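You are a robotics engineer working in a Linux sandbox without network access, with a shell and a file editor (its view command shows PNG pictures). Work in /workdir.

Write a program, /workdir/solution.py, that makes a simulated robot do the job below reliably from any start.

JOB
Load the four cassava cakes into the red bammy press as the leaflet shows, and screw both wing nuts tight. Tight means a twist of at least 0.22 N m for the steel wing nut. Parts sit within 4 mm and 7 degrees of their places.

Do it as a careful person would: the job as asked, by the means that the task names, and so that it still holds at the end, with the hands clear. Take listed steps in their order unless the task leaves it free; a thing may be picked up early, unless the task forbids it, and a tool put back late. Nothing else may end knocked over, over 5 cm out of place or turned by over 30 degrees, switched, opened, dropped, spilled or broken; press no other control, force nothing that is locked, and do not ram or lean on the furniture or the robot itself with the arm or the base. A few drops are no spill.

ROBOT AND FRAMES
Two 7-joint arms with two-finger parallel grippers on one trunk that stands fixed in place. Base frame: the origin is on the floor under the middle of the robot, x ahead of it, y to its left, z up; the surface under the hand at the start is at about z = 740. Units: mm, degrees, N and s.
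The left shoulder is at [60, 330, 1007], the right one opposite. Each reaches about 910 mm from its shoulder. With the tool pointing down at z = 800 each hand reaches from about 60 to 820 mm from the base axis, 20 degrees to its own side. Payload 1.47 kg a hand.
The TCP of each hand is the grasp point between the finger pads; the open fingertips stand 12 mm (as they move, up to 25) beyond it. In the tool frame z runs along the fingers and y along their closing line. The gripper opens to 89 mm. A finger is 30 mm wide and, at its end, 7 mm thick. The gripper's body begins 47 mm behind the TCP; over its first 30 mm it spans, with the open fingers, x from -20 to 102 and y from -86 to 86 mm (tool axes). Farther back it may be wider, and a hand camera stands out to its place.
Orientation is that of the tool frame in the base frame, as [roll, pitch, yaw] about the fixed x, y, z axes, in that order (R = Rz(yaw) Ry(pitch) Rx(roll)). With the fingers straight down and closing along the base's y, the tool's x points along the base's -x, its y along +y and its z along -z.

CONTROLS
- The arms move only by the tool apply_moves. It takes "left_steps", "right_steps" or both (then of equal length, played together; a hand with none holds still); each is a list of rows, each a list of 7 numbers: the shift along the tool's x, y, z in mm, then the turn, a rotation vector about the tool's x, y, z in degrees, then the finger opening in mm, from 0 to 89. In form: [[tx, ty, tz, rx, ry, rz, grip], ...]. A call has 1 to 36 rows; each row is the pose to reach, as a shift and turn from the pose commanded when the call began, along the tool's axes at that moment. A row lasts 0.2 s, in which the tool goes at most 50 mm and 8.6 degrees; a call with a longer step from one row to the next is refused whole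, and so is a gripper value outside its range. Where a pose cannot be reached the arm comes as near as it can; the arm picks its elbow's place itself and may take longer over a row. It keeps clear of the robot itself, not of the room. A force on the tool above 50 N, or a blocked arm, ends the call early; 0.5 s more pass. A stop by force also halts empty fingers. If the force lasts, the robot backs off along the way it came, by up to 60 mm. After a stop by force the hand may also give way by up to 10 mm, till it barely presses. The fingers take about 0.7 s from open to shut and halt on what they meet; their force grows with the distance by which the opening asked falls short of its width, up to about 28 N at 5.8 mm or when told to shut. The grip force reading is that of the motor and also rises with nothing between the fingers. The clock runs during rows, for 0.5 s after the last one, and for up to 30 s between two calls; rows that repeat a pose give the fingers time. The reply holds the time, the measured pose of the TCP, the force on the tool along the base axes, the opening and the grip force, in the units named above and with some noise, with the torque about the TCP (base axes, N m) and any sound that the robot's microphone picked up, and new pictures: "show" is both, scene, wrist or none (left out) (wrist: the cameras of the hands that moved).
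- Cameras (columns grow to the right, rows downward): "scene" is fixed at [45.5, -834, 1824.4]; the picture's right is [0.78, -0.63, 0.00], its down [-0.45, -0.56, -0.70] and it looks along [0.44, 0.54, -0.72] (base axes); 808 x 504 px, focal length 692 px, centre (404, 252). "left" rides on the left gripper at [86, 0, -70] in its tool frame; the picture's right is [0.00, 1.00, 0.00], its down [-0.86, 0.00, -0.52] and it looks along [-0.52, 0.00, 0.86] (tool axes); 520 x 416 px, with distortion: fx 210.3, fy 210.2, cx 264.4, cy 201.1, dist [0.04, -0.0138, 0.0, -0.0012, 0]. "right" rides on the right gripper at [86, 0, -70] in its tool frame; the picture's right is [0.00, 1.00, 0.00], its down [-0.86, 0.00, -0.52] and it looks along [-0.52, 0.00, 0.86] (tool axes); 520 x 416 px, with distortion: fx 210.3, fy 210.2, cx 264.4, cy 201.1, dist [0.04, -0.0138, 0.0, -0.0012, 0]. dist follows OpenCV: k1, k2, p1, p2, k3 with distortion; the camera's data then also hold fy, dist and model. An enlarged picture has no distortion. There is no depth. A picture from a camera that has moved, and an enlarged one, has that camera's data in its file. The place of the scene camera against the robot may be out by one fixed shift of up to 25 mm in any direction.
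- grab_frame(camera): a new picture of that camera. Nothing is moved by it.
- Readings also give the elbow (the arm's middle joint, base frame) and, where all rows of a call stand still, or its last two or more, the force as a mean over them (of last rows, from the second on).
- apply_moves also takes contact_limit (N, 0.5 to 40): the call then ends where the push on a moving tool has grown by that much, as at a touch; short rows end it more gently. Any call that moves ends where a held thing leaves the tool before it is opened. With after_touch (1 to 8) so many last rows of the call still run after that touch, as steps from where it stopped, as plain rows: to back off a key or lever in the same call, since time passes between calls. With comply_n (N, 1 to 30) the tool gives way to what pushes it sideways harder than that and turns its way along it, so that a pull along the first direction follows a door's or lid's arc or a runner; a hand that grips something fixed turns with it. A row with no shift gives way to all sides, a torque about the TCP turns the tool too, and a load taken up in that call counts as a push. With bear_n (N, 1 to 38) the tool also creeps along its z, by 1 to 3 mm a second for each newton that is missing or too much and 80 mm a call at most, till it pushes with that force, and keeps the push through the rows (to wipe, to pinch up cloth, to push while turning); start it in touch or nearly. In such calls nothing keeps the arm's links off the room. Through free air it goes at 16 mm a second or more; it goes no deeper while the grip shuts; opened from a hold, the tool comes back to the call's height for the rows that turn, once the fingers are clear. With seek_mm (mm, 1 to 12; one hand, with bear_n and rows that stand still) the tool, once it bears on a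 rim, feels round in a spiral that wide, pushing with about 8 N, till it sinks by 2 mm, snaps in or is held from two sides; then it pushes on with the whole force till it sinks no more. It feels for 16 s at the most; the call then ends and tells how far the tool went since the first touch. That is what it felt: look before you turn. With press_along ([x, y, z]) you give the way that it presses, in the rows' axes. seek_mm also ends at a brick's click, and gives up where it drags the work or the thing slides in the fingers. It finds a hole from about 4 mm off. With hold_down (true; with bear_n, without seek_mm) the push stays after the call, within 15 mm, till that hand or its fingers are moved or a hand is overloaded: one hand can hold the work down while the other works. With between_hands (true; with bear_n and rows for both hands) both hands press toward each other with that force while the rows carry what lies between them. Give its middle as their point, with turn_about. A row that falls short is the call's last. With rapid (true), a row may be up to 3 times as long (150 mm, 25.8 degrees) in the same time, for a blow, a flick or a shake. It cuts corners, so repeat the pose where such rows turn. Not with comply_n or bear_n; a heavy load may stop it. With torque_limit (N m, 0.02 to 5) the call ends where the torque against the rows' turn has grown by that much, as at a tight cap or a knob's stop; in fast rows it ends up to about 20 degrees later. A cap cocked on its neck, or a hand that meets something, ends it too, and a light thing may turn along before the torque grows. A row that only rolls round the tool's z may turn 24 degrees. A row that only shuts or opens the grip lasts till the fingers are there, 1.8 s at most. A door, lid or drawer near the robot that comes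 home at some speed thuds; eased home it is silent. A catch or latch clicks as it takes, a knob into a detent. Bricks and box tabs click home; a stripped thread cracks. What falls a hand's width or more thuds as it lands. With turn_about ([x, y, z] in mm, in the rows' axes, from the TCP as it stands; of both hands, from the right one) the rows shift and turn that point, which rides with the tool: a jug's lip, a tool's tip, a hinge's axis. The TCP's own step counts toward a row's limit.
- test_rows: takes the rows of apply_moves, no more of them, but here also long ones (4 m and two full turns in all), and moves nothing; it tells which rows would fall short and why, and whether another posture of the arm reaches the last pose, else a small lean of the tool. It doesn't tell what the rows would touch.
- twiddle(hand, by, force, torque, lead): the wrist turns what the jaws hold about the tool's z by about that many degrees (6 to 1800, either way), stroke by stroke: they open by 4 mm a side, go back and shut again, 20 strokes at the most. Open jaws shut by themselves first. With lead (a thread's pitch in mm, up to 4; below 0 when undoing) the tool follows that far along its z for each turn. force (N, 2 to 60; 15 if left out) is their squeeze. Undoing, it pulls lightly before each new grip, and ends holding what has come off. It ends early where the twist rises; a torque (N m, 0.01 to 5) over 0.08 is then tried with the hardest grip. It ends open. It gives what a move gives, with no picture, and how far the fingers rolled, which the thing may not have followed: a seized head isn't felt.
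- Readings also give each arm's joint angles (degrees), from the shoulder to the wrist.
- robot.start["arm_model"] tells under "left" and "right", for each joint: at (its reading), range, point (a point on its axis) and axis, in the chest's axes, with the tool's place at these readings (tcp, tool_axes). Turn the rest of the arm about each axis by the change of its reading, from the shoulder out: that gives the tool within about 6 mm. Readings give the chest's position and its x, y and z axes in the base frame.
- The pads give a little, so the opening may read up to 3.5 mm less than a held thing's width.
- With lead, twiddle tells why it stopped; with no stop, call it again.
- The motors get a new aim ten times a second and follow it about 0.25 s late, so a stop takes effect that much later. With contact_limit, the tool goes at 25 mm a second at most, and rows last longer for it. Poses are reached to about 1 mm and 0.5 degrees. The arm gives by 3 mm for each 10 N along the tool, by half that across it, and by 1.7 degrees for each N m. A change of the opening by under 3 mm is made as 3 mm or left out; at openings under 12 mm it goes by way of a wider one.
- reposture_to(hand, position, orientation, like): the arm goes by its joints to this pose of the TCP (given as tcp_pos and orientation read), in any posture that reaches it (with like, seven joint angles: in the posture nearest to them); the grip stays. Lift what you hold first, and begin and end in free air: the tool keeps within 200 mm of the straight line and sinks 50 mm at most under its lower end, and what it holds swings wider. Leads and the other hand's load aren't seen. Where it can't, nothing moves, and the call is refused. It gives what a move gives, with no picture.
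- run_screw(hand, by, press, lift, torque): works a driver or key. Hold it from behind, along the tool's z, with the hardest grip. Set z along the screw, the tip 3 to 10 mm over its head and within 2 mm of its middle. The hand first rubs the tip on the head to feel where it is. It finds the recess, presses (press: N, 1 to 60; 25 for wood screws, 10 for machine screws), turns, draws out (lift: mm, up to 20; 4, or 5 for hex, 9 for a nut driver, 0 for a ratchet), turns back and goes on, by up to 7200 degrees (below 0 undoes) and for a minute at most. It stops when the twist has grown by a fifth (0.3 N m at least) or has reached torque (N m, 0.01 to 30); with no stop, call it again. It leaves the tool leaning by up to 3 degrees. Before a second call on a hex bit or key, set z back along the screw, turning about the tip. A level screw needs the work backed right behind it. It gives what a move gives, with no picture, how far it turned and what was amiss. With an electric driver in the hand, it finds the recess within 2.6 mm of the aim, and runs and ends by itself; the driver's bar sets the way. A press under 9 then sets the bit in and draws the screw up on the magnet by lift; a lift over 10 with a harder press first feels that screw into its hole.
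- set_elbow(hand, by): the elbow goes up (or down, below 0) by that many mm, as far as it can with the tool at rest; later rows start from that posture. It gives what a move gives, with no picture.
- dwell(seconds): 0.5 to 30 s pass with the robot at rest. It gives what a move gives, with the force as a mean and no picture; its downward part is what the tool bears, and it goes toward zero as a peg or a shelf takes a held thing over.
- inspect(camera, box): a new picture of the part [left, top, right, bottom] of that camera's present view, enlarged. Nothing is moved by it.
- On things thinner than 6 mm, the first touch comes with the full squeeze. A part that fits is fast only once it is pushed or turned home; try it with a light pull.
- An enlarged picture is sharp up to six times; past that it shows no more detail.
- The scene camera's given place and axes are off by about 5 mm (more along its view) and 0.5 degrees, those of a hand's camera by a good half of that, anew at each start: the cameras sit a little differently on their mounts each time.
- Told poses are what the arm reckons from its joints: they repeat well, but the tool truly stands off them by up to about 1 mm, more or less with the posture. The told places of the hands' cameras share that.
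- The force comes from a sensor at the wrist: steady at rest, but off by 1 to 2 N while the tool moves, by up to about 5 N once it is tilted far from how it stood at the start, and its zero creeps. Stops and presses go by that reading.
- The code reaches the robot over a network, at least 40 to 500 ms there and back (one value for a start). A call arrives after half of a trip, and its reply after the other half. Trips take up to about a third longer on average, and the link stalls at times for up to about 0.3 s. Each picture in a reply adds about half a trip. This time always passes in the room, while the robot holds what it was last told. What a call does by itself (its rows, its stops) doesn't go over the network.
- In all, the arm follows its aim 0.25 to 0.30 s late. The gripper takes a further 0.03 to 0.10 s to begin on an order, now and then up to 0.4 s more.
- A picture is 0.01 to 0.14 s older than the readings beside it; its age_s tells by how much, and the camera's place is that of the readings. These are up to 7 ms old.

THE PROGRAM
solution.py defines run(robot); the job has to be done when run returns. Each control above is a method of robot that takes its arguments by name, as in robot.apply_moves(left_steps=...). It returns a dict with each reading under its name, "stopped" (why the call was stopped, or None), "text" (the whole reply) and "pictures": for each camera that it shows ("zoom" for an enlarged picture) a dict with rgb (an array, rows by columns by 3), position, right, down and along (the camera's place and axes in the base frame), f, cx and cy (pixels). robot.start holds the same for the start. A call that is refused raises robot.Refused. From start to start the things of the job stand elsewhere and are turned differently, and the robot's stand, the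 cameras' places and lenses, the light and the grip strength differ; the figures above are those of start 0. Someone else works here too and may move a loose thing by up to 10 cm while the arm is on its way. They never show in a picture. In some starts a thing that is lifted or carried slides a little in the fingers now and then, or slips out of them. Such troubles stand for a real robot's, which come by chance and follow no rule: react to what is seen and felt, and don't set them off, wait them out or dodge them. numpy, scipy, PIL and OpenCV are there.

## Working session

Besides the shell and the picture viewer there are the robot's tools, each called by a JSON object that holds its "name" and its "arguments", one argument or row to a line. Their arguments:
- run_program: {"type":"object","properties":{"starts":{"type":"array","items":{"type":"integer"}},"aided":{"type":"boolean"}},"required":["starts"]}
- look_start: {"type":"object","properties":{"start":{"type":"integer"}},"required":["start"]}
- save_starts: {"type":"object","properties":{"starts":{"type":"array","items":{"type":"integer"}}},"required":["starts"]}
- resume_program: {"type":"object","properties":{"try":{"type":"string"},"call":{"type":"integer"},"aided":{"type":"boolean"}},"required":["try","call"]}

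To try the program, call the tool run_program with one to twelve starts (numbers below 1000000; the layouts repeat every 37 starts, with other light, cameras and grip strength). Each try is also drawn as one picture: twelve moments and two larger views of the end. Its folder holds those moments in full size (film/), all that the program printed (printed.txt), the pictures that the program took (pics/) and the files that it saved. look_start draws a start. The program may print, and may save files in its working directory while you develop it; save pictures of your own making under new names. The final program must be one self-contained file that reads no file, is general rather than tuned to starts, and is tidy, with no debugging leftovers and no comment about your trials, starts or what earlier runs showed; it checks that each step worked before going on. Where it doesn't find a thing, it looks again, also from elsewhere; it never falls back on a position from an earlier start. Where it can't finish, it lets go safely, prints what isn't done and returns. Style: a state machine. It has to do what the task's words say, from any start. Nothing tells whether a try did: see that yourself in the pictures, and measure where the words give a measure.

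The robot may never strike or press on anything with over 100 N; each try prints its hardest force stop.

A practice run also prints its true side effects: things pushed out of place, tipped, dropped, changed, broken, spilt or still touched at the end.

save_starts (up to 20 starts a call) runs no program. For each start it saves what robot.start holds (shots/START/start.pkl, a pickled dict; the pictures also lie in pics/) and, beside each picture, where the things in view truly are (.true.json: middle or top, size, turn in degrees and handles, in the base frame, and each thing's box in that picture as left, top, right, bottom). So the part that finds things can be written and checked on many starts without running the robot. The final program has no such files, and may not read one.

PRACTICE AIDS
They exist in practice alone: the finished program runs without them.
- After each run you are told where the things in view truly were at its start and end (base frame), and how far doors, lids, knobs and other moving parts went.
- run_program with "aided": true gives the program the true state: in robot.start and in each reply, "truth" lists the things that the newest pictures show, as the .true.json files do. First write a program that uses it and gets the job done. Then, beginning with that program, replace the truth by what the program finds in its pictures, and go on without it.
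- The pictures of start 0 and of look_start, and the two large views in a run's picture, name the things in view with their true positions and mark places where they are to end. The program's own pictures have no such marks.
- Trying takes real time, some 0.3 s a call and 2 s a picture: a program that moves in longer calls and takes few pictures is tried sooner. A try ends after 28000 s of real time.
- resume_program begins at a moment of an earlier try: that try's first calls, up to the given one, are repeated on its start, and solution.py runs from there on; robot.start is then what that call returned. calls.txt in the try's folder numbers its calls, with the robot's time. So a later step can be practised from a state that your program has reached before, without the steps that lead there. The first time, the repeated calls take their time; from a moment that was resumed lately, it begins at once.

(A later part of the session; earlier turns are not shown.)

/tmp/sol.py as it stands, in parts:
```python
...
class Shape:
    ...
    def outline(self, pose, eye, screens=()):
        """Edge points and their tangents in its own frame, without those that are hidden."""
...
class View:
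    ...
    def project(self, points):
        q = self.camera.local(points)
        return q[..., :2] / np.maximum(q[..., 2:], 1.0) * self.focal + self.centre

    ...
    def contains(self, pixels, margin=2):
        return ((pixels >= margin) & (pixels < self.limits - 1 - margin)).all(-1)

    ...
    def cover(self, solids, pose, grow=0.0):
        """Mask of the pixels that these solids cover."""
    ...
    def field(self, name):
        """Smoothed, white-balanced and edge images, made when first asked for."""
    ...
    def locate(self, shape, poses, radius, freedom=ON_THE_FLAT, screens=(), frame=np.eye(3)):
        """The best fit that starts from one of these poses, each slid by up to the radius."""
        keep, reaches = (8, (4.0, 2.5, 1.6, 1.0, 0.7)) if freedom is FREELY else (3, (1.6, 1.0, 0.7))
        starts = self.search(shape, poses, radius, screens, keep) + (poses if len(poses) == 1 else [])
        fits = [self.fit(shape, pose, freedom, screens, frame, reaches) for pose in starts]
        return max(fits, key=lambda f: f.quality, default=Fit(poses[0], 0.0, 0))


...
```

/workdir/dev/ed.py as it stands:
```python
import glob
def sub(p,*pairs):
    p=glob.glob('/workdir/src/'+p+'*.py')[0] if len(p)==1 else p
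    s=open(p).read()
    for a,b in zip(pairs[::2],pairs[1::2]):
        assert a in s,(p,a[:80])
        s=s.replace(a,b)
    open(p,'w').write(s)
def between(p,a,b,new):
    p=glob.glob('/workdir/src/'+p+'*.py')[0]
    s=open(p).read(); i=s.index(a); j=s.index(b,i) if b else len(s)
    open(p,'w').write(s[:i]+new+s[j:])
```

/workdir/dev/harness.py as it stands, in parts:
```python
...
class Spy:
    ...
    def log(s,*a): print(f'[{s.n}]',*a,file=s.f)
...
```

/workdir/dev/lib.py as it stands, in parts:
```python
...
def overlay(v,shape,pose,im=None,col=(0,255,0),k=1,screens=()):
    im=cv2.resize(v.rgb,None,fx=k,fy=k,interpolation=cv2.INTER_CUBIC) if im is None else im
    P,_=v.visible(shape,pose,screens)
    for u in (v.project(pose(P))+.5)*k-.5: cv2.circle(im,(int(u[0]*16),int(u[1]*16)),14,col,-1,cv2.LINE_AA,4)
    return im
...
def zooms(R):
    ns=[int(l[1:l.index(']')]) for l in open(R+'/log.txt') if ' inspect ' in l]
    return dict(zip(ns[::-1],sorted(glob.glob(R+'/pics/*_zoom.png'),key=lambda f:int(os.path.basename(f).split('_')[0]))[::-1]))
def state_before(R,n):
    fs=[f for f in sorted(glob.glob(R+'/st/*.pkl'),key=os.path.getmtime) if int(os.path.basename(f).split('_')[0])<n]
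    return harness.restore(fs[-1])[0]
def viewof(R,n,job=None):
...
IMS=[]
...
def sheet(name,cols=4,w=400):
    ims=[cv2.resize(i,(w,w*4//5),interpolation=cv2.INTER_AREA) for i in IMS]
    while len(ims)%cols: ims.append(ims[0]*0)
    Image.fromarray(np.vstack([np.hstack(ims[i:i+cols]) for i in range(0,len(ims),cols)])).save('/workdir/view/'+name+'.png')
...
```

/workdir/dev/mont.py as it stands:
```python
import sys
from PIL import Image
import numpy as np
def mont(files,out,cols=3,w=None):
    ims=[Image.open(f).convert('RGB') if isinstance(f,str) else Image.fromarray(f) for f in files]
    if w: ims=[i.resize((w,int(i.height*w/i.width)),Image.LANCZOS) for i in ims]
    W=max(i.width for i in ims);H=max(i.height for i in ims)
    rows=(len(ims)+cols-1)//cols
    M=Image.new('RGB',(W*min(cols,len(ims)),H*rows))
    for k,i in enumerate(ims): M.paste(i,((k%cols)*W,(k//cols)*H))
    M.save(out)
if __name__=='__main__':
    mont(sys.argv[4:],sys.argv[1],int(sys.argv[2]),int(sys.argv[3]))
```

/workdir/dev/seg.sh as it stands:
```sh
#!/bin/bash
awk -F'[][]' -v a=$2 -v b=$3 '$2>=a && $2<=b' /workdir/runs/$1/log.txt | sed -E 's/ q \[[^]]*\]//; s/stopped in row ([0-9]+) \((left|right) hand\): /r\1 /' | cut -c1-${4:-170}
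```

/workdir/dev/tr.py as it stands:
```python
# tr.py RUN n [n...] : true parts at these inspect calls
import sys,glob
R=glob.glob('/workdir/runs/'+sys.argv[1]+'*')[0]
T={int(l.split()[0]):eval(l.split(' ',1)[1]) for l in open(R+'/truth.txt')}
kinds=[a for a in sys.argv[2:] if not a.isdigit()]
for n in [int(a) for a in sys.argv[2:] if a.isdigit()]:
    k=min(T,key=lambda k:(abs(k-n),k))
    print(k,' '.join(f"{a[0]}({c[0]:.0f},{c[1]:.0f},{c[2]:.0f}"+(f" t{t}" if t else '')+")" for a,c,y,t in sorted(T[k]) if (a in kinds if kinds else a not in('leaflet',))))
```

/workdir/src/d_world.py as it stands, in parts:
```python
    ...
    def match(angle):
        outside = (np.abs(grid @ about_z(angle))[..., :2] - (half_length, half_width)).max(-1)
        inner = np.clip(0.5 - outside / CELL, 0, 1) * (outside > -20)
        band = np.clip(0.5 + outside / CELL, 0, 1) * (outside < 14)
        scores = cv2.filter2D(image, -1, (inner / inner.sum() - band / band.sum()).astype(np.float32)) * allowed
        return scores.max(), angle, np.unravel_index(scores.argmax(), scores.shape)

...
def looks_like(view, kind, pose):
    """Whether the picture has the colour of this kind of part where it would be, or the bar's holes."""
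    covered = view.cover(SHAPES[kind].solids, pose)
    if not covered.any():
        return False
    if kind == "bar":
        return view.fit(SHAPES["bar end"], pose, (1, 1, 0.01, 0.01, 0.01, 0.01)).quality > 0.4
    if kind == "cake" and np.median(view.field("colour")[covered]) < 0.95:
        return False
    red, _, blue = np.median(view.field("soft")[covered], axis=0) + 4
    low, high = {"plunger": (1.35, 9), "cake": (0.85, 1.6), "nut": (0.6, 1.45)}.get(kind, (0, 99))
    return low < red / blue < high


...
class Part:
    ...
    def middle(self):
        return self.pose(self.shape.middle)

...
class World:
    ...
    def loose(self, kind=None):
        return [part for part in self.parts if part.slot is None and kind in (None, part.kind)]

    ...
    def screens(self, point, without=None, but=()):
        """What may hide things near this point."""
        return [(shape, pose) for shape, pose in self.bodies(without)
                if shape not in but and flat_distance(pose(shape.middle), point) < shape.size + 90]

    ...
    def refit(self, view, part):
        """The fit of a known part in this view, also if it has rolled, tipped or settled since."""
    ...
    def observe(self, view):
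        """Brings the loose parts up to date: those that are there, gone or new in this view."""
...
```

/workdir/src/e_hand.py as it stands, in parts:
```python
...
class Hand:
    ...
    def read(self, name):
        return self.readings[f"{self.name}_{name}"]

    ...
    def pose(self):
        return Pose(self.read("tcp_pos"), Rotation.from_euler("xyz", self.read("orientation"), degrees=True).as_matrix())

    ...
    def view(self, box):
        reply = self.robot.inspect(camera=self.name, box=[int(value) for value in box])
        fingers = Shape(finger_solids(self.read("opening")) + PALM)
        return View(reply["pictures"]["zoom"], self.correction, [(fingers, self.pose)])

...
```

View /workdir/runs/036_start271/film.png

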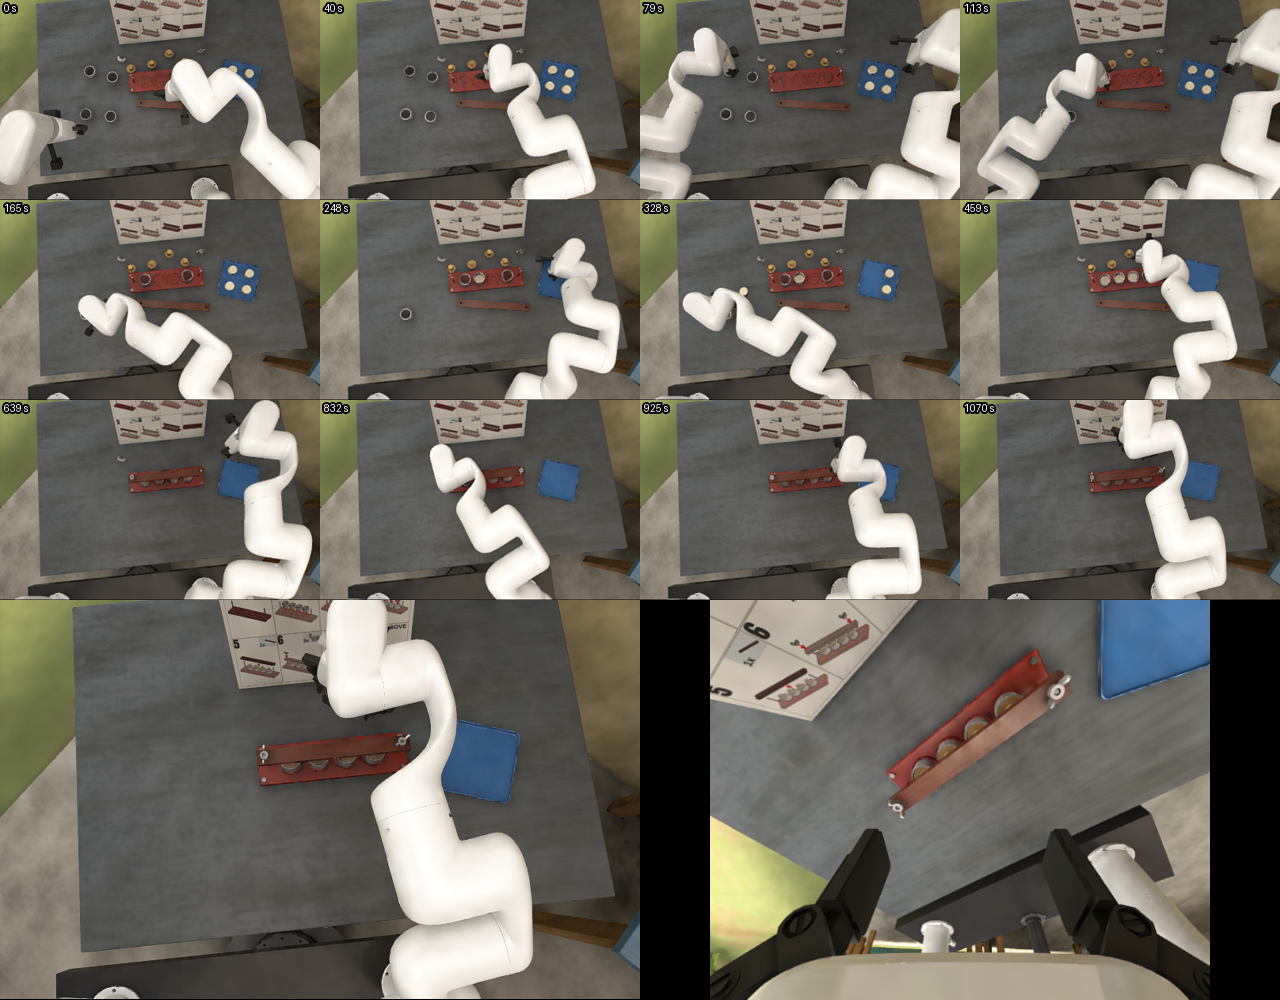

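```bash
cd /workdir; cat dev/lib.py; python dev/tr.py 036_start271 512; dev/seg.sh 036_start264 330 345 200; python dev/tr.py 036_start264 335 343 nut
```

```text
import glob,json,pickle,sys,time
import numpy as np
from PIL import Image
np.set_printoptions(precision=2,suppress=True,linewidth=200)
for _f in sorted(glob.glob('/workdir/src/*.py')): exec(compile(open(_f).read(),_f,'exec'))
sys.path.insert(0,'/workdir/dev')
from mont import mont
def load(path):
    path=path[:-4] if path.endswith('.png') else path
    d=json.load(open(path+'.json')); d['rgb']=np.array(Image.open(path+'.png').convert('RGB')); return d
def overlay(v,shape,pose,im=None,col=(0,255,0),k=1,screens=()):
    im=cv2.resize(v.rgb,None,fx=k,fy=k,interpolation=cv2.INTER_CUBIC) if im is None else im
    P,_=v.visible(shape,pose,screens)
    for u in (v.project(pose(P))+.5)*k-.5: cv2.circle(im,(int(u[0]*16),int(u[1]*16)),14,col,-1,cv2.LINE_AA,4)
    return im
import harness; harness.NS=globals()
def zooms(R):
    ns=[int(l[1:l.index(']')]) for l in open(R+'/log.txt') if ' inspect ' in l]
    return dict(zip(ns[::-1],sorted(glob.glob(R+'/pics/*_zoom.png'),key=lambda f:int(os.path.basename(f).split('_')[0]))[::-1]))
def state_before(R,n):
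    fs=[f for f in sorted(glob.glob(R+'/st/*.pkl'),key=os.path.getmtime) if int(os.path.basename(f).split('_')[0])<n]
    return harness.restore(fs[-1])[0]
def viewof(R,n,job=None):
    job=job or state_before(R,n); pic=load(zooms(R)[n]); pose=None
    import re
    name=None
    for l in open(R+'/log.txt'):
        k=int(l[1:l.index(']')])
        if k==n and ' inspect ' in l: name=l.split()[1]
    for l in open(R+'/log.txt'):
        k=int(l[1:l.index(']')])
        m=re.match(r'\[\d+\] '+name+r' .* t\d+ (\[.*?\]) (\[.*?\]) F .* op \S* (\S+) ',l)
        if m and k<n: pose=Pose(eval(m[1]),Rotation.from_euler('xyz',eval(m[2]),degrees=True).as_matrix()); op=float(m[3])
    h=[h for h in job.hands if h.name[0]==name][0]
    v=View(pic,h.correction,[(Shape(finger_solids(op)+PALM),pose)]); v.tool=pose; v.opening=op
    return v
import os
class Stop(Exception): pass
IMS=[]
def note(*a): print('   ',*a)
def draw(v,shape,pose,screens=(),again=False):
    im=overlay(v,shape,pose,IMS.pop() if again and IMS else None,(0,255,255) if again else (0,255,0),1,screens); IMS.append(im)
def readings_at(R,n):
    import re
    out={}
    for l in open(R+'/log.txt'):
        m=re.match(r'\[(\d+)\] ([lr]) .* t\d+ (\[.*?\]) (\[.*?\]) F .* op \S* (\S+) (\S+) q (\[.*?\])',l)
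        if m and int(m[1])<n:
            h='left' if m[2]=='l' else 'right'
            out.update({h+'_tcp_pos':eval(m[3]),h+'_orientation':eval(m[4]),h+'_opening':float(m[5]),h+'_gripper_force':float(m[6]),h+'_joint angles':eval(m[7])})
    return out
def mock(R,n):
    """the job as it was before inspect call n; inspect gives the saved pictures, a move raises Stop"""
    job=state_before(R,n); Z=zooms(R); k=[n]
    class Rb:
        Refused=KeyError
        def inspect(s,**kw):
            if k[0] not in Z: raise Stop()
            k[0]+=1; return {'pictures':{'zoom':load(Z[k[0]-1])}}
        def apply_moves(s,**kw): raise Stop()
    job.robot=Rb()
    for h in job.hands: h.robot=job.robot
    job.hands[0].readings.update(readings_at(R,n))
    return job
def calls(R,pat):
    import re
    return [int(l[1:l.index(']')]) for l in open(R+'/log.txt') if re.search(pat,l)]
def sheet(name,cols=4,w=400):
    ims=[cv2.resize(i,(w,w*4//5),interpolation=cv2.INTER_AREA) for i in IMS]
    while len(ims)%cols: ims.append(ims[0]*0)
    Image.fromarray(np.vstack([np.hstack(ims[i:i+cols]) for i in range(0,len(ims),cols)])).save('/workdir/view/'+name+'.png')
def job_from_log(R,n):
    """a stand-in job (no st/ files): corrections and press from the log, parts from truth.txt"""
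    import re,types
    w=World(); hands=[]
    for l in open(R+'/log.txt'):
        m=re.match(r'\[\d+\] # calibrated (\w+) \w+ \[(.*?)\] \[(.*?)\]',l)
        if m: hands.append(types.SimpleNamespace(name=m[1],correction=np.array(m[2].split(),float))); p=np.array(m[3].split(),float)
    w.fixtures['press']=Pose(p,about_z(90.)); w.fixtures['leaflet']=Pose(p+(203,0,0),about_z(-90.))
    T={int(l.split()[0]):eval(l.split(' ',1)[1]) for l in open(R+'/truth.txt')}
    for k in sorted(T):
        if k>n: break
        for a,c,y,t in T[k]:
            if a=='tray': w.fixtures['tray']=Pose([c[0],c[1],740],about_z(y))
            elif a in COUNT and a!='nut' and all(flat_distance(q.middle,c)>5 for q in w.parts): w.parts.append(Part(a,SHAPES[a].resting(about_z(y if a=='bar' else 0.),c,744 if a=='cake' else 740),9))
    return types.SimpleNamespace(world=w,hands=hands)
264 b(465,-233,749) c(592,-311,771) c(593,-180,771) c(593,-114,771) c(595,-244,771) n(717,-4,749 t90) n(718,-396,751) p(593,-113,843) p(594,-311,802) p(594,-245,802) p(664,-49,760) r(593,-112,778 t180) r(594,-310,778) r(594,-244,778) r(594,-179,778)
[330] l apply 11 {'contact_limit': 6} t711 [607.3, 161.4, 768.5] [-179.7, 0.2, 109.2] F [0.0, 0.5, 0.6] op 53.5 53.6 0.0 
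[331] l apply 3  t713 [607.3, 161.6, 768.5] [-179.7, 0.2, 109.2] F [0.0, 0.7, 0.3] op 30.5 39.6 27.9 
[331] == carry real 698
[332] l apply 13  t716 [662.7, 12.7, 903.8] [179.9, 0.0, 100.3] F [0.0, 0.6, 0.4] op 30.5 39.6 27.5 
[332] == set_in real 701
[333] l inspect [147, 146, 377, 330]
[333] # held 0.88 130 [-0.54 -0.83  0.7 ] lean 0.9
[333] # target 0.79 28 [-0.25 -1.63 -0.05]
[334] l apply 5  t718 [662.8, 12.2, 881.5] [-179.6, 0.2, 100.3] F [-0.2, 0.7, 0.2] op 30.5 39.6 26.9 
[335] l apply 2  t720 [662.9, 12.0, 881.5] [-178.9, 0.2, 100.3] F [0.0, 0.7, 0.2] op 30.5 39.6 27.9 
[336] l apply 2  t721 [663.5, 11.3, 881.7] [-179.3, 0.6, 100.3] F [-0.1, 0.6, 0.2] op 30.5 39.6 27.2 
[337] l apply 2  t722 [663.3, 12.5, 881.8] [-179.7, 0.2, 100.3] F [-0.1, 0.5, 0.4] op 30.5 39.6 27.7 
[338] l apply 12 {'contact_limit': 4} t725 [663.5, 11.8, 875.9] [-179.0, 0.2, 100.3] F [-0.6, -0.2, 0.2] op 30.5 40.0 27.8 r12 the force on the tool changed by as much as was asked; the commanded pose
[338] # lowered: off [ 0.21 -0.16  0.17] lift 0.0
[339] l apply 2 {'bear_n': 4.5, 'seek_mm': 4} t742 [663.0, 11.5, 875.5] [-179.5, 0.2, 99.7] F [10.3, 3.9, 2.9] op 30.5 39.6 27.6 
[339]     {'stopped': None, 'clock': 742.5, 'the left tool went since the first touch': [-0.2, 0.0, -0.8]} T [-0.09, 0.01, -0.03]
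[339] # sought: off [-0.29 -0.46 -0.23]
[339] == release real 724
[340] l apply 1  t744 [663.1, 11.6, 875.4] [-179.4, 0.3, 99.7] F [-0.1, 0.5, 0.7] op 47.5 47.6 0.1 
[341] l apply 9  t747 [656.8, 5.7, 931.3] [-178.7, 0.2, 99.2] F [0.2, 0.9, 0.6] op 47.5 47.6 0.1 
[342] l apply 2  t748 [662.3, 11.2, 935.1] [-179.4, 0.3, 99.7] F [0.0, 0.5, 0.5] op 47.5 47.6 0.1 
[342] == check real 728
[343] l inspect [184, 135, 344, 263]
[343] # in slot nut 1 0.32 144 [-1.62  3.48  0.01] lean 2.4
[343] == search real 729
[344] l apply 5  t750 [655.6, 28.7, 1003.6] [-180.0, 10.3, 112.2] F [0.0, 0.5, 0.6] op 89.0 88.7 0.2 
[345] l inspect [116, 46, 406, 278]
[345] # in slot nut 1 0.32 140 [-2.83  5.41  0.04] lean 4.7
[345] # missing ['nut']
333 n(663,13,887) n(664,-294,858)
343 n(660,-19,848 t122) n(664,-294,858)
```

```bash
cd /workdir; dev/seg.sh 036_start263 92 104 170 | grep -v apply; python dev/tr.py 036_start263 96 cake; dev/seg.sh 036_start270 98 108 170 | grep -v apply;  python dev/tr.py 036_start270 102 cake; dev/seg.sh 036_start261 183 194 170 | grep -v apply;  python dev/tr.py 036_start261 188 192 cake; dev/seg.sh 036_start261 315 326 170 | grep -v apply; python dev/tr.py 036_start261 318 nut
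```

```text
[92] # set down: left 0.5
[92] == release real 243
[95] == check real 247
[96] r inspect [118, 80, 408, 312]
[96] == search real 248
[98] r inspect [117, 46, 407, 278]
[98] # missing ['ring', 'cake']
[100] r inspect [106, 38, 416, 286]
[100] # missing ['ring', 'cake']
[102] r inspect [113, 41, 413, 281]
[102] # missing ['ring', 'cake']
[102] == choose real 256
[102] == survey real 256
96 c(357,-25,751) c(592,-518,755) c(669,-540,755) c(691,-463,755)
[98] # set down: left 0.3
[98] == release real 257
[101] == check real 260
[102] r inspect [118, 79, 408, 311]
[102] == search real 261
[104] r inspect [117, 46, 407, 278]
[104] # propped cake 744.0 0.0 64 [299.66 -26.04 763.17] 40 gap -1.0
[104] # propped cake 763.0 0.0 51 [306.97 -25.57 775.14] 20 gap 0.2
[104] # missing ['cake']
[106] r inspect [107, 38, 417, 286]
[106] # propped cake 744.0 0.0 107 [313.96 -39.5  755.75] 23 gap -9.0
[106] # propped cake 763.0 0.0 121 [309.17 -36.73 761.74] 46 gap -4.9
[106] # propped cake 744.0 0.0 0 [ 607.29 -200.57  757.  ] 0 gap -7.5
[106] # propped cake 763.0 0.0 73 [ 579.28 -168.68  778.95] 15 gap -3.5
[106] # propped cake 796.0 0.0 82 [ 558.08 -131.21  813.56] 11 gap 2.9
[106] # propped cake 744.0 0.0 24 [ 568.18 -177.96  750.69] 38 gap -10.0
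[106] # propped cake 763.0 0.0 82 [ 563.83 -163.75  766.4 ] 24 gap -9.9
[106] # propped cake 796.0 0.0 114 [ 542.86 -122.2   803.72] 25 gap 7.5
[106] # missing ['cake']
[108] r inspect [118, 45, 408, 277]
[108] # propped cake 744.0 0.0 139 [324.38 -36.46 774.28] 43 gap -5.1
[108] # propped cake 763.0 0.0 139 [326.63 -35.23 776.7 ] 43 gap -2.6
[108] # missing ['cake']
[108] == choose real 278
[108] # move ring right 1 14 [516.63 118.29 758.  ] 0 tilt 0 0
[108] == fetch real 278
102 c(412,39,751) c(526,-454,755) c(599,-486,755) c(631,-413,755)
[183] # TROUBLE r16 the held thing left the tool; the commanded pose is now the measured one
[183] == recover real 362
[184] r inspect [152, 146, 372, 322]
[184] # held 0.29 77 [-16.92   2.03  -4.41] lean 24.8
[186] == search real 364
[188] r inspect [117, 47, 407, 279]
[188] # target 0.58 186 [ 0.08 -0.03  0.12]
[188] # in slot cake 0 0.38 39 [0.79 2.64 0.79] lean 0.0
[188] # target 0.62 136 [ 0.22 -0.27  0.25]
[188] # in slot cake 1 0.17 12 [0. 0. 0.] lean 0.0
[188] # propped cake 744.0 0.0 21 [ 600.83 -464.91  755.9 ] 19 gap -1.6
[188] # propped cake 763.0 0.0 30 [ 600.76 -460.61  771.86] 44 gap 6.4
[188] # missing ['cake']
[190] r inspect [107, 38, 417, 286]
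[190] # target 0.63 186 [ 0.36 -0.22 -0.07]
[190] # in slot cake 0 0.44 39 [1.61 2.5  0.82] lean 0.1
[190] # target 0.6 173 [0.6  0.57 0.15]
[190] # in slot cake 1 0.32 28 [-0.48 -0.8  -0.72] lean 0.0
[190] # propped cake 744.0 0.0 17 [ 606.04 -468.52  764.34] 22 gap 2.7
[190] # propped cake 763.0 0.0 16 [ 605.24 -468.    771.94] 19 gap 11.2
[190] # missing ['cake']
[192] r inspect [117, 46, 407, 278]
[192] # target 0.66 185 [-0.37 -0.07  0.42]
[192] # in slot cake 0 0.29 34 [ 0.15 -0.3  -0.44] lean 0.1
[192] # target 0.61 107 [-0.1  -0.49  0.28]
[192] # in slot cake 1 0.44 16 [-0.06  0.49  0.49] lean 0.0
[192] # propped cake 744.0 0.0 24 [ 605.58 -466.98  759.23] 55 gap -3.4
[192] # propped cake 763.0 0.0 38 [ 609.87 -451.85  787.41] 47 gap 21.7
[192] # missing ['cake']
[192] == choose real 379
[192] # move cake right 1 16 [ 592.89 -543.35  755.  ] 0 tilt 0 0
[192] == fetch real 379
[194] r inspect [122, 80, 402, 304]
[194] # pick shift [ 0.01 -0.23  0.  ] [0. 0. 0.] gap 8.7
188 c(592,-107,771) c(593,-543,755) c(593,-43,771) c(604,-470,755)
192 c(592,-107,771) c(593,-543,755) c(593,-43,771) c(604,-470,755)
[315] # set down: left 0.6
[315] == release real 589
[317] == check real 591
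[318] l inspect [123, 162, 403, 386]
[318] == search real 592
[320] l inspect [118, 47, 408, 279]
[320] # in slot nut 0 0.0 0 [0. 0. 0.] lean 0.0
[320] # in slot nut 1 0.0 0 [0. 0. 0.] lean 0.0
[320] # missing ['nut']
[322] l inspect [107, 38, 417, 286]
[322] # in slot nut 0 0.0 0 [0. 0. 0.] lean 0.0
[322] # in slot nut 1 0.2 119 [ 3.06  3.96 -0.19] lean 2.6
[322] # missing ['nut']
[324] l inspect [118, 47, 408, 279]
[324] # in slot nut 0 0.0 0 [0. 0. 0.] lean 0.0
[324] # in slot nut 1 0.0 0 [0. 0. 0.] lean 0.0
[324] # missing ['nut']
[324] == choose real 603
[324] # move nut left 1 1 [597.67 160.51 751.4 ] 0 tilt 0 0
[324] == fetch real 603
[326] l inspect [121, 83, 401, 307]
[326] # pick shift [ 0.04 -0.01  0.  ] [-0.  0.  0.] gap 12.0
318 n(599,160,751) n(674,-346,751)
```

```bash
cd /workdir; python - <<'P'
import glob
for f in sorted(glob.glob('runs/02[0-8]_start*/truth.txt')+glob.glob('runs/03[146]_start*/truth.txt')):
    T={int(l.split()[0]):eval(l.split(' ',1)[1]) for l in open(f)}
    last=max(T); ncalls=int(open(f.replace('truth','log')).readlines()[-1].split(']')[0][1:])
    fl={(a,t) for k in T for a,c,y,t in T[k] if t>170 and a in('ring','cake') and c[2]>765}
    if fl or ncalls-last>20: print(f,last,ncalls,fl)
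P
grep -n "truth" dev/harness.py; grep -E "^\[(338|339|340|341|342)\] l apply" runs/036_start264/log.txt | sed -E 's/.*(t7[0-9]+ \[[^]]*\]).*(q \[[^]]*\]).*/\1 \2/'; grep -E "^\[(33[2-7])\] l apply" runs/036_start264/log.txt | sed -E 's/.*(t7[0-9]+ \[[^]]*\]).*(q \[[^]]*\]).*/\1 \2/'
```

```text
runs/020_start6/truth.txt 439 439 {('ring', 179), ('ring', 180)}
runs/028_start159/truth.txt 538 538 {('ring', 180)}
runs/031_start113/truth.txt 612 612 {('ring', 180)}
runs/034_start85/truth.txt 555 573 {('ring', 180)}
runs/036_start271/truth.txt 264 512 {('ring', 180)}
1:"""dev only: wraps the robot, logs calls, exposes truth"""
52:            if 'truth' in r: s.seen=r['truth']
57:                    with open('truth.txt','a') as f: print(s.n,[(t['name'].split()[-1],t['centre'],t['yaw'],t['tilt']) for t in s.seen],file=f)
62:            if name in('twiddle','run_screw') or 'seek_mm' in kw: s.log('   ',{k:v for k,v in r.items() if not k.startswith(('left','right','chest','pictures','text','truth'))},'T',r[h+'_torque'])
t725 [663.5, 11.8, 875.9] q [30, 51, -5, 57, 5, 73, 126]
t742 [663.0, 11.5, 875.5] q [31, 50, -6, 58, 5, 72, 125]
t744 [663.1, 11.6, 875.4] q [31, 50, -6, 58, 5, 72, 125]
t747 [656.8, 5.7, 931.3] q [31, 49, -6, 50, 5, 82, 126]
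t748 [662.3, 11.2, 935.1] q [30, 49, -6, 50, 5, 82, 126]
t716 [662.7, 12.7, 903.8] q [31, 48, -6, 56, 4, 75, 126]
t718 [662.8, 12.2, 881.5] q [31, 49, -5, 58, 5, 73, 126]
t720 [662.9, 12.0, 881.5] q [30, 50, -5, 57, 5, 74, 126]
t721 [663.5, 11.3, 881.7] q [30, 50, -5, 58, 5, 73, 126]
t722 [663.3, 12.5, 881.8] q [31, 50, -6, 58, 5, 73, 126]
```

```bash
cd /workdir; cat > /tmp/t.py <<'P'
exec(open('/workdir/dev/lib.py').read())
for R,n in (('runs/036_start263',96),('runs/036_start263',98),('runs/036_start270',102),('runs/036_start270',104),('runs/036_start261',188),('runs/036_start261',190)):
    job=state_before(R,n); v=viewof(R,n,job); w=job.world
    print(R,n,[(p.kind,p.middle.round().astype(int).tolist(),p.slot) for p in w.parts if p.kind=='cake'])
    im=v.rgb.copy()
    for p in w.loose('cake'):
        if v.contains(v.project(p.middle)):
            fit=v.locate(p.shape,[p.pose],10,SLIDING,w.screens(p.pose.p,p)); print('  fit',round(fit.quality,2),fit.count,fit.pose.p,looks_like(v,'cake',fit.pose))
            cov=v.cover(p.shape.solids,fit.pose); print('  colour',np.median(v.field('colour')[cov],axis=0),np.median(v.field('soft')[cov],axis=0))
    IMS.append(im)
sheet('a',3,420)
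P
python /tmp/t.py
```

```text
runs/036_start263 96 [('cake', [669, -540, 755], None), ('cake', [357, -25, 751], None)]
  fit 0.9 104 [357.44 -24.75 740.  ] True
  colour [2.27 2.07 1.75] [204.81 197.45 165.06]
runs/036_start263 98 [('cake', [669, -540, 755], None), ('cake', [357, -25, 751], None)]
  fit 0.83 102 [357.49 -25.07 740.  ] True
  colour [2.2  2.01 1.7 ] [203.85 196.67 165.03]
runs/036_start270 102 [('cake', [598, -486, 755], None), ('cake', [525, -454, 755], None), ('cake', [411, 39, 751], None)]
  fit 0.84 104 [411.82  38.63 740.  ] True
  colour [2.24 2.05 1.74] [201.47 190.25 158.12]
runs/036_start270 104 [('cake', [598, -486, 755], None), ('cake', [525, -454, 755], None), ('cake', [412, 39, 751], None)]
  fit 0.75 102 [411.92  38.71 740.  ] True
  colour [2.19 2.01 1.71] [192.62 182.04 152.12]
runs/036_start261 188 [('cake', [594, -42, 771], 3), ('cake', [593, -107, 771], 2), ('cake', [593, -543, 755], None)]
runs/036_start261 190 [('cake', [594, -42, 771], 3), ('cake', [593, -107, 771], 2), ('cake', [593, -543, 755], None)]
```

View /workdir/view/a.png

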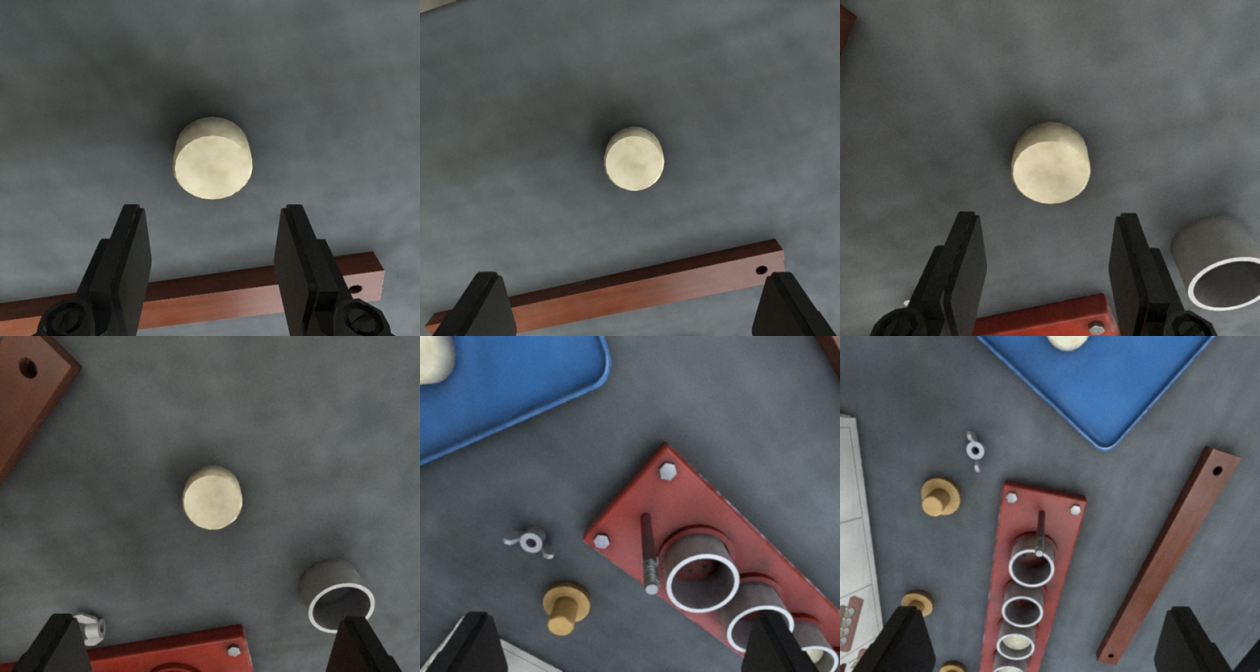

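```bash
cd /workdir; cat > /tmp/t.py <<'P'
exec(open('/workdir/dev/lib.py').read())
for R,a,b in (('runs/036_start263',79,84),('runs/036_start270',84,90),('runs/036_start261',186,193)):
  for n in [n for n in zooms(R) if a<=n<=b][::-1]:
    job=state_before(R,n); v=viewof(R,n,job); w=job.world
    im=v.rgb.copy(); before=list(w.loose())
    for p in before:
        inside=v.contains(v.project(p.pose(p.shape.corners)))
        if inside.mean()>0.45:
            fit=w.refit(v,p); raw=v.locate(p.shape,[p.pose],10,SLIDING if p.kind!='nut' else ON_THE_FLAT,w.screens(p.pose.p,p))
            if fit.quality<0.6: print(R,n,p.kind,p.middle.round(),'inside',inside.all(),'q',round(fit.quality,2),'raw',round(raw.quality,2),raw.count,len(p.shape.outline(raw.pose,v.eye)[0]),looks_like(v,p.kind,raw.pose),np.median(v.field('colour')[v.cover(p.shape.solids,raw.pose)],axis=0),np.median(v.field('soft')[v.cover(p.shape.solids,raw.pose)],axis=0))
            overlay(v,p.shape,raw.pose,im)
    w.observe(v); print(n,'gone',[(p.kind,p.middle.round()) for p in before if p not in w.parts],'new',[(p.kind,p.middle.round()) for p in w.loose() if p not in before])
    IMS.append(im)
sheet('a',3,420)
P
python /tmp/t.py
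python - <<'P'
import re,glob,numpy as np
# deviations: level drift over the retreat after a release
rows=[];tot=0
for f in sorted(glob.glob('/workdir/runs/02[78]_start*/log.txt')+glob.glob('/workdir/runs/03[1456]_start*/log.txt')):
    L=open(f).read().splitlines()
    for i,l in enumerate(L):
        if '== release' in l:
            ps=[]
            for m in L[i+1:i+6]:
                if '==' in m: break
                k=re.match(r'\[(\d+)\] ([lr]) apply (\d+) .*? t\d+ (\[.*?\])',m)
                if k: ps.append((int(k[1]),k[2],int(k[3]),np.array(eval(k[4]))))
            j=[i for i,p in enumerate(ps) if p[2]>=8]
            if j and j[0]>0:
                tot+=1; d=ps[j[0]][3]-ps[j[0]-1][3]-(0,0,60)
                if np.linalg.norm(d)>2.5: rows.append((f[14:-8],ps[j[0]][:3],d.round(1),L[i-1][:50]))
print(tot)
for r in rows: print(r)
P
```

```text
79 gone [] new []
runs/036_start263 81 cake [ 593. -518.  755.] inside True q 0.0 raw 0.87 90 117 False [0.81 0.82 0.85] [78.96 83.53 85.43]
runs/036_start263 81 cake [ 691. -463.  755.] inside True q 0.0 raw 0.91 89 117 False [0.59 0.6  0.6 ] [56.56 60.27 59.33]
81 gone [('cake', array([ 593., -518.,  755.])), ('cake', array([ 691., -463.,  755.]))] new []
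runs/036_start270 84 plunger [ 666. -262.  760.] inside False q 0.0 raw 0.82 60 163 True [1.21 0.87 0.55] [93.85 65.59 38.55]
84 gone [] new []
runs/036_start270 86 bar [ 395. -187.  749.] inside False q 0.0 raw 0.0 0 257 False [1.06 1.06 1.05] [94.89 97.   92.91]
runs/036_start270 86 cake [ 633. -413.  755.] inside True q 0.0 raw 0.84 94 117 False [0.98 0.95 0.9 ] [86.69 86.99 78.97]
86 gone [('cake', array([ 633., -413.,  755.]))] new []
188 gone [] new []
runs/036_start261 190 nut [ 674. -346.  751.] inside True q 0.55 raw 0.55 145 145 True [1.33 1.29 1.28] [121.5  126.36 131.5 ]
190 gone [] new []
runs/036_start261 192 bar [ 430. -227.  749.] inside False q 0.0 raw 0.77 139 256 False [1.01 0.66 0.57] [90.23 61.64 54.15]
192 gone [] new []
1018
('028_start125', (52, 'l', 9), array([-0.9,  3.2, -4. ]), '[50] # sought: off [-0.87  1.35  0.11]')
('028_start79', (229, 'l', 9), array([-1.1, -0.9, -3. ]), '[227] # sought: off [ 3.3  -2.27 -3.95]')
('034_start190', (238, 'r', 9), array([ 0.3, -1.3, -2.5]), '[236] # wiggled: off [-0.28  0.46 -1.75]')
('035_start222', (63, 'l', 9), array([ 2.7,  5.6, -3.4]), '[61] # sought: off [-1.17 -0.47  1.77]')
('035_start226', (85, 'l', 9), array([-7.6, -3.5, -3.6]), '[83] # sought: off [-0.28 -0.24 -0.68]')
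('035_start228', (52, 'r', 9), array([ 0.2,  1. , -3. ]), '[50] # sought: off [2.93 2.29 0.5 ]')
('035_start230', (81, 'l', 9), array([ 0.6,  3.4, -3.8]), '[79] # sought: off [ 0.97  0.51 -0.29]')
('035_start232', (52, 'r', 9), array([-0.9, -1. , -4.2]), '[50] # sought: off [ 1.02  0.36 -0.96]')
('035_start237', (51, 'r', 9), array([-2.3,  4. , -2.1]), '[49] # sought: off [ 0.15  0.63 -0.66]')
('036_start263', (316, 'r', 9), array([ 0.9,  0.7, -2.9]), '[314] # sought: off [ 0.89  0.39 -1.31]')
('036_start264', (341, 'l', 9), array([-6.3, -5.9, -4.1]), '[339] # sought: off [-0.29 -0.46 -0.23]')
('036_start271', (318, 'r', 9), array([-4.6,  2.2, -3.1]), '[316] # sought: off [-0.02  0.37 -0.06]')
('036_start275', (269, 'l', 9), array([ 1. ,  2.8, -2.8]), '[267] # sought: off [-0.79 -0.31 -1.37]')
```

View /workdir/view/a.png

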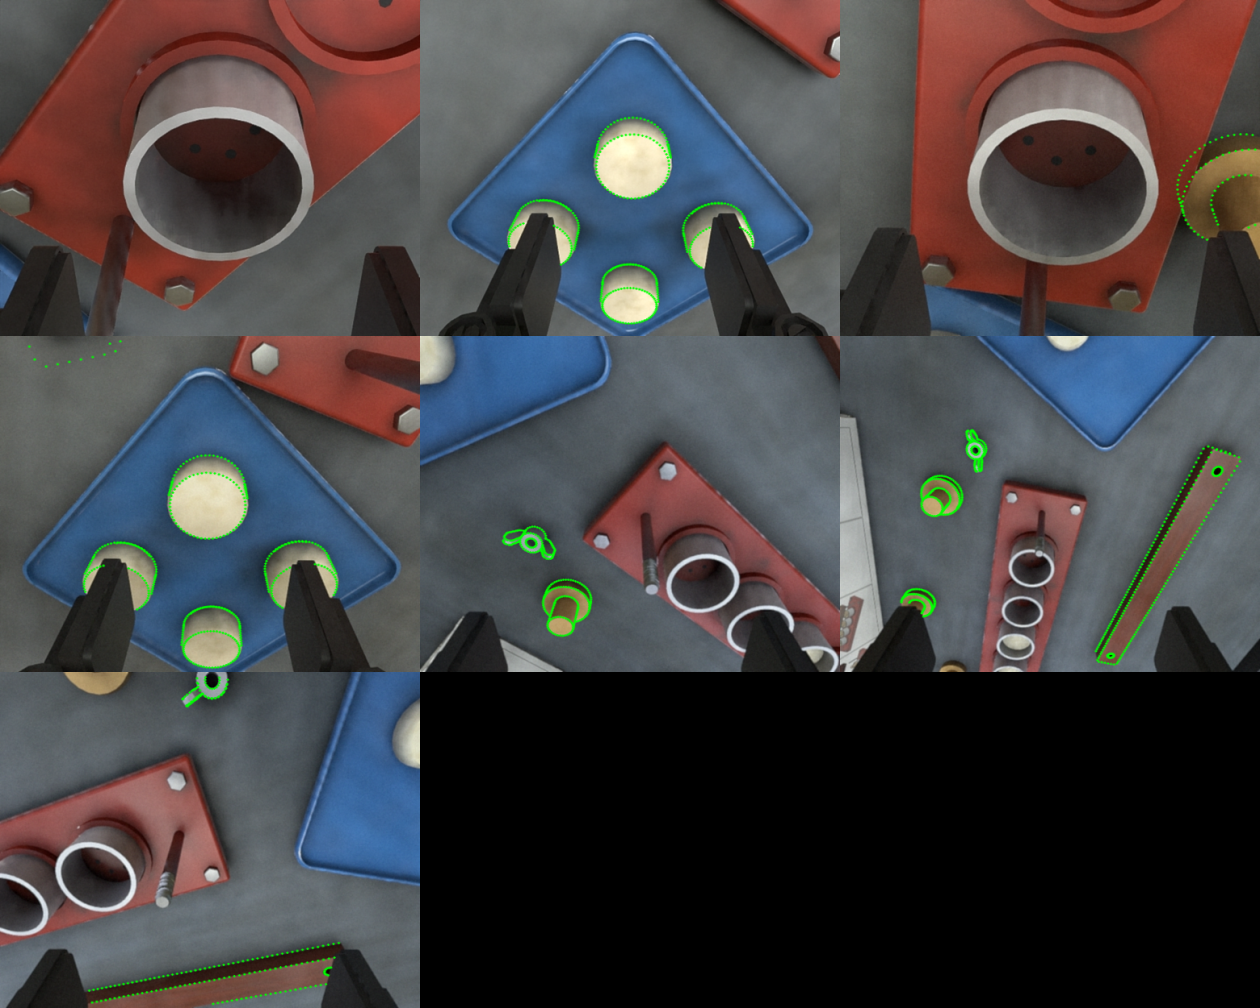

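```bash
cd /workdir; python - <<'P'
import sys; sys.path.insert(0,'dev')
from ed import *
sub('d','''    covered = view.cover(SHAPES[kind].solids, pose)
    if not covered.any():''','''    covered = view.cover(SHAPES[kind].solids, pose)
    for shape, place in view.screens:
        covered &= ~view.cover(shape.solids, place)
    if not covered.any():''')
import re,glob,numpy as np
for f in sorted(glob.glob('/workdir/runs/03[56]_start*/log.txt')):
    L=open(f).read().splitlines()
    for i,l in enumerate(L):
        if 'seek_mm' in l:
            g=lambda s: re.match(r'\[(\d+)\] ([lr]) apply (\d+) .*? t(\d+) (\[.*?\]) \[.*?\] F (\[.*?\])',s)
            prev=[g(m) for m in L[:i] if g(m)][-1]; nx=[g(m) for m in L[i:i+12] if g(m)][:3]
            if len(nx)<3 or nx[2][3]!='9': continue
            P=[np.array(eval(k[5])) for k in nx]
            print(f[18:-8],nx[0][1],'dur',int(nx[0][4])-int(prev[4]),'F',nx[0][6],'rel',(P[1]-P[0]).round(1),'drift',(P[2]-P[1]-(0,0,60)).round(1))
P
grep -A3 -m2 "seek" runs/036_start264/calls.txt | cut -c1-300
```

```text
start222 47 dur 6 F [0.4, 0.1, 1.6] rel [-0.1  0.  -0.1] drift [-0.2  0.3  0.6]
start222 61 dur 17 F [-4.3, -6.5, 4.4] rel [-0.2  0.  -0.1] drift [ 2.7  5.6 -3.4]
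start223 46 dur 8 F [0.4, -0.4, 0.2] rel [0. 0. 0.] drift [-0.1  0.1  0. ]
start223 76 dur 13 F [0.4, -0.3, 0.9] rel [0.  0.1 0. ] drift [-0.1  0.  -0.2]
start224 49 dur 8 F [-0.3, -0.5, 0.8] rel [0. 0. 0.] drift [-0.1 -0.1  0.1]
start224 78 dur 10 F [0.0, 0.0, 0.6] rel [-0.1  0.  -0.1] drift [ 0.2  0.3 -0.2]
start225 46 dur 5 F [1.4, -0.5, 0.2] rel [-0.1 -0.1 -0.1] drift [ 0.  -0.5  0.3]
start225 99 dur 15 F [0.6, -0.2, 0.3] rel [ 0.   0.1 -0.1] drift [0.3 0.1 0.6]
start226 51 dur 8 F [0.7, 0.9, 0.9] rel [ 0.  -0.1 -0.1] drift [-0.3 -0.3  0.2]
start226 83 dur 18 F [13.1, -0.9, 1.4] rel [0.1 0.  0. ] drift [-7.6 -3.5 -3.6]
start228 50 dur 17 F [-0.5, -0.5, 5.2] rel [-0.4  0.  -0.1] drift [ 0.2  1.  -3. ]
start228 67 dur 5 F [0.3, 0.5, -0.9] rel [ 0.   0.  -0.1] drift [0.  0.2 0.1]
start228 97 dur 6 F [1.1, 0.8, 0.3] rel [0. 0. 0.] drift [ 0.  -0.3 -0.2]
start230 49 dur 9 F [0.6, 0.1, 1.0] rel [-0.1  0.  -0.1] drift [-0.1  0.3  0. ]
start230 79 dur 17 F [1.6, -3.7, 5.0] rel [ 0.   0.  -0.2] drift [ 0.6  3.4 -3.8]
start232 50 dur 17 F [-1.3, 1.4, 6.6] rel [-0.1  0.  -0.1] drift [-0.9 -1.  -4.2]
start232 82 dur 5 F [1.2, 0.1, 0.6] rel [-0.1  0.  -0.1] drift [0.  0.8 0.2]
start235 46 dur 6 F [0.3, 0.3, 0.5] rel [-0.1  0.  -0.2] drift [-0.2 -0.7  0. ]
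start235 86 dur 6 F [0.7, 0.2, 1.3] rel [-0.1  0.1 -0.1] drift [0.3 0.  0.4]
start237 49 dur 17 F [1.5, -3.5, 2.7] rel [ 0.1 -0.1  0. ] drift [-2.3  4.  -2.1]
start237 89 dur 5 F [1.3, 0.4, 0.2] rel [-0.1  0.  -0.1] drift [-0.2 -0.6  0.4]
start239 62 dur 6 F [0.9, -0.1, 0.6] rel [-0.3  0.  -0.1] drift [-0.2 -0.1 -0.1]
start239 93 dur 10 F [0.1, -0.1, 0.7] rel [ 0.  -0.1  0. ] drift [ 0.4  0.3 -0.3]
start241 61 dur 7 F [-0.2, -0.1, 1.1] rel [ 0.   0.  -0.1] drift [ 0.3 -0.3  0.1]
start241 91 dur 6 F [0.5, 0.5, 0.9] rel [-0.1  0.  -0.1] drift [-0.2  0.3 -0.1]
start259 269 dur 6 F [0.6, -0.3, 0.4] rel [-0.1  0.  -0.1] drift [-0.5  0.1 -0.2]
start259 286 dur 5 F [0.3, -0.5, 0.6] rel [ 0.   0.1 -0.1] drift [-0.3  0.3 -0.1]
start261 336 dur 5 F [-0.2, -0.4, 0.1] rel [ 0.   0.1 -0.1] drift [-0.4  0.2  0.5]
start261 373 dur 4 F [1.2, 0.1, 0.8] rel [ 0.  -0.1 -0.1] drift [-0.2 -0.3  0. ]
start263 314 dur 18 F [-4.9, -0.5, 6.4] rel [ 0.2  0.2 -0.2] drift [ 0.9  0.7 -2.9]
start263 356 dur 7 F [-0.6, 1.4, 1.2] rel [ 0.   0.1 -0.1] drift [ 0.1 -0.3  0.3]
start264 92 dur 18 F [1.4, 0.3, 2.4] rel [ 0.  -0.2 -1. ] drift [-0.3  0.6 -0.7]
start264 307 dur 5 F [0.8, 0.1, 0.1] rel [ 0.   0.  -0.1] drift [-0.2  0.3  0.9]
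start264 339 dur 17 F [10.3, 3.9, 2.9] rel [ 0.1  0.1 -0.1] drift [-6.3 -5.9 -4.1]
start264 379 dur 5 F [0.5, 0.4, 1.8] rel [ 0.   0.  -0.1] drift [0.5 0.1 0. ]
start266 264 dur 5 F [-0.6, -0.7, 0.5] rel [-0.1  0.  -0.1] drift [ 0.  -0.3  0.2]
start266 295 dur 6 F [-0.5, 0.1, 0.7] rel [-0.1  0.  -0.1] drift [ 0.3 -0.3 -0.2]
start268 309 dur 17 F [-0.4, 0.1, 2.6] rel [ 0.2  0.1 -0.7] drift [-0.5  0.4  0.2]
start268 338 dur 9 F [-0.7, -0.2, 0.6] rel [-0.1 -0.1  0. ] drift [ 0.3  0.4 -0.1]
start270 283 dur 6 F [0.9, 0.5, -0.4] rel [-0.1  0.  -0.1] drift [ 0.4 -0.7 -0.1]
start270 337 dur 9 F [0.0, -1.2, -0.6] rel [0. 0. 0.] drift [0.2 0.  0.5]
start271 90 dur 18 F [2.7, 3.7, 5.6] rel [-1.7 -3.7 26.6] drift [  2.9   6.  -59.2]
start271 316 dur 17 F [9.4, 0.1, 1.8] rel [ 0.2 -0.1 -0.1] drift [-4.6  2.2 -3.1]
start271 362 dur 12 F [1.0, -0.4, 0.7] rel [ 0.   0.  -0.1] drift [-0.8  0.4  0. ]
start273 45 dur 5 F [0.1, 0.2, 0.7] rel [-0.1  0.1 -0.1] drift [-0.3  0.2  0.1]
start273 93 dur 5 F [0.1, 0.2, 0.7] rel [ 0.1 -0.2  0. ] drift [-0.4  0.   0.8]
start273 304 dur 7 F [-0.5, 0.5, 1.6] rel [-0.1  0.   0. ] drift [ 0.1 -0.5 -0.3]
start273 335 dur 6 F [0.0, 0.1, -0.1] rel [ 0.   0.1 -0.1] drift [ 0.2 -0.2 -0.1]
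start275 267 dur 17 F [-0.5, -2.7, 3.3] rel [ 0.   0.  -0.2] drift [ 1.   2.8 -2.8]
start275 300 dur 5 F [1.5, -0.2, -0.5] rel [ 0.   0.  -0.1] drift [-0.2 -0.2  0.4]
start276 317 dur 5 F [0.1, 0.3, 0.1] rel [ 0.   0.  -0.2] drift [ 0.6 -0.2  0. ]
start276 345 dur 5 F [0.5, 0.9, -0.2] rel [ 0.  -0.1 -0.1] drift [0.1 0.  0.2]
start277 270 dur 7 F [0.1, -0.2, 0.4] rel [ 0.   0.  -0.1] drift [-0.1  0.2  0. ]
start277 302 dur 7 F [-0.1, 0.6, 0.1] rel [-0.1  0.  -0.2] drift [-0.3 -0.2  0. ]
```

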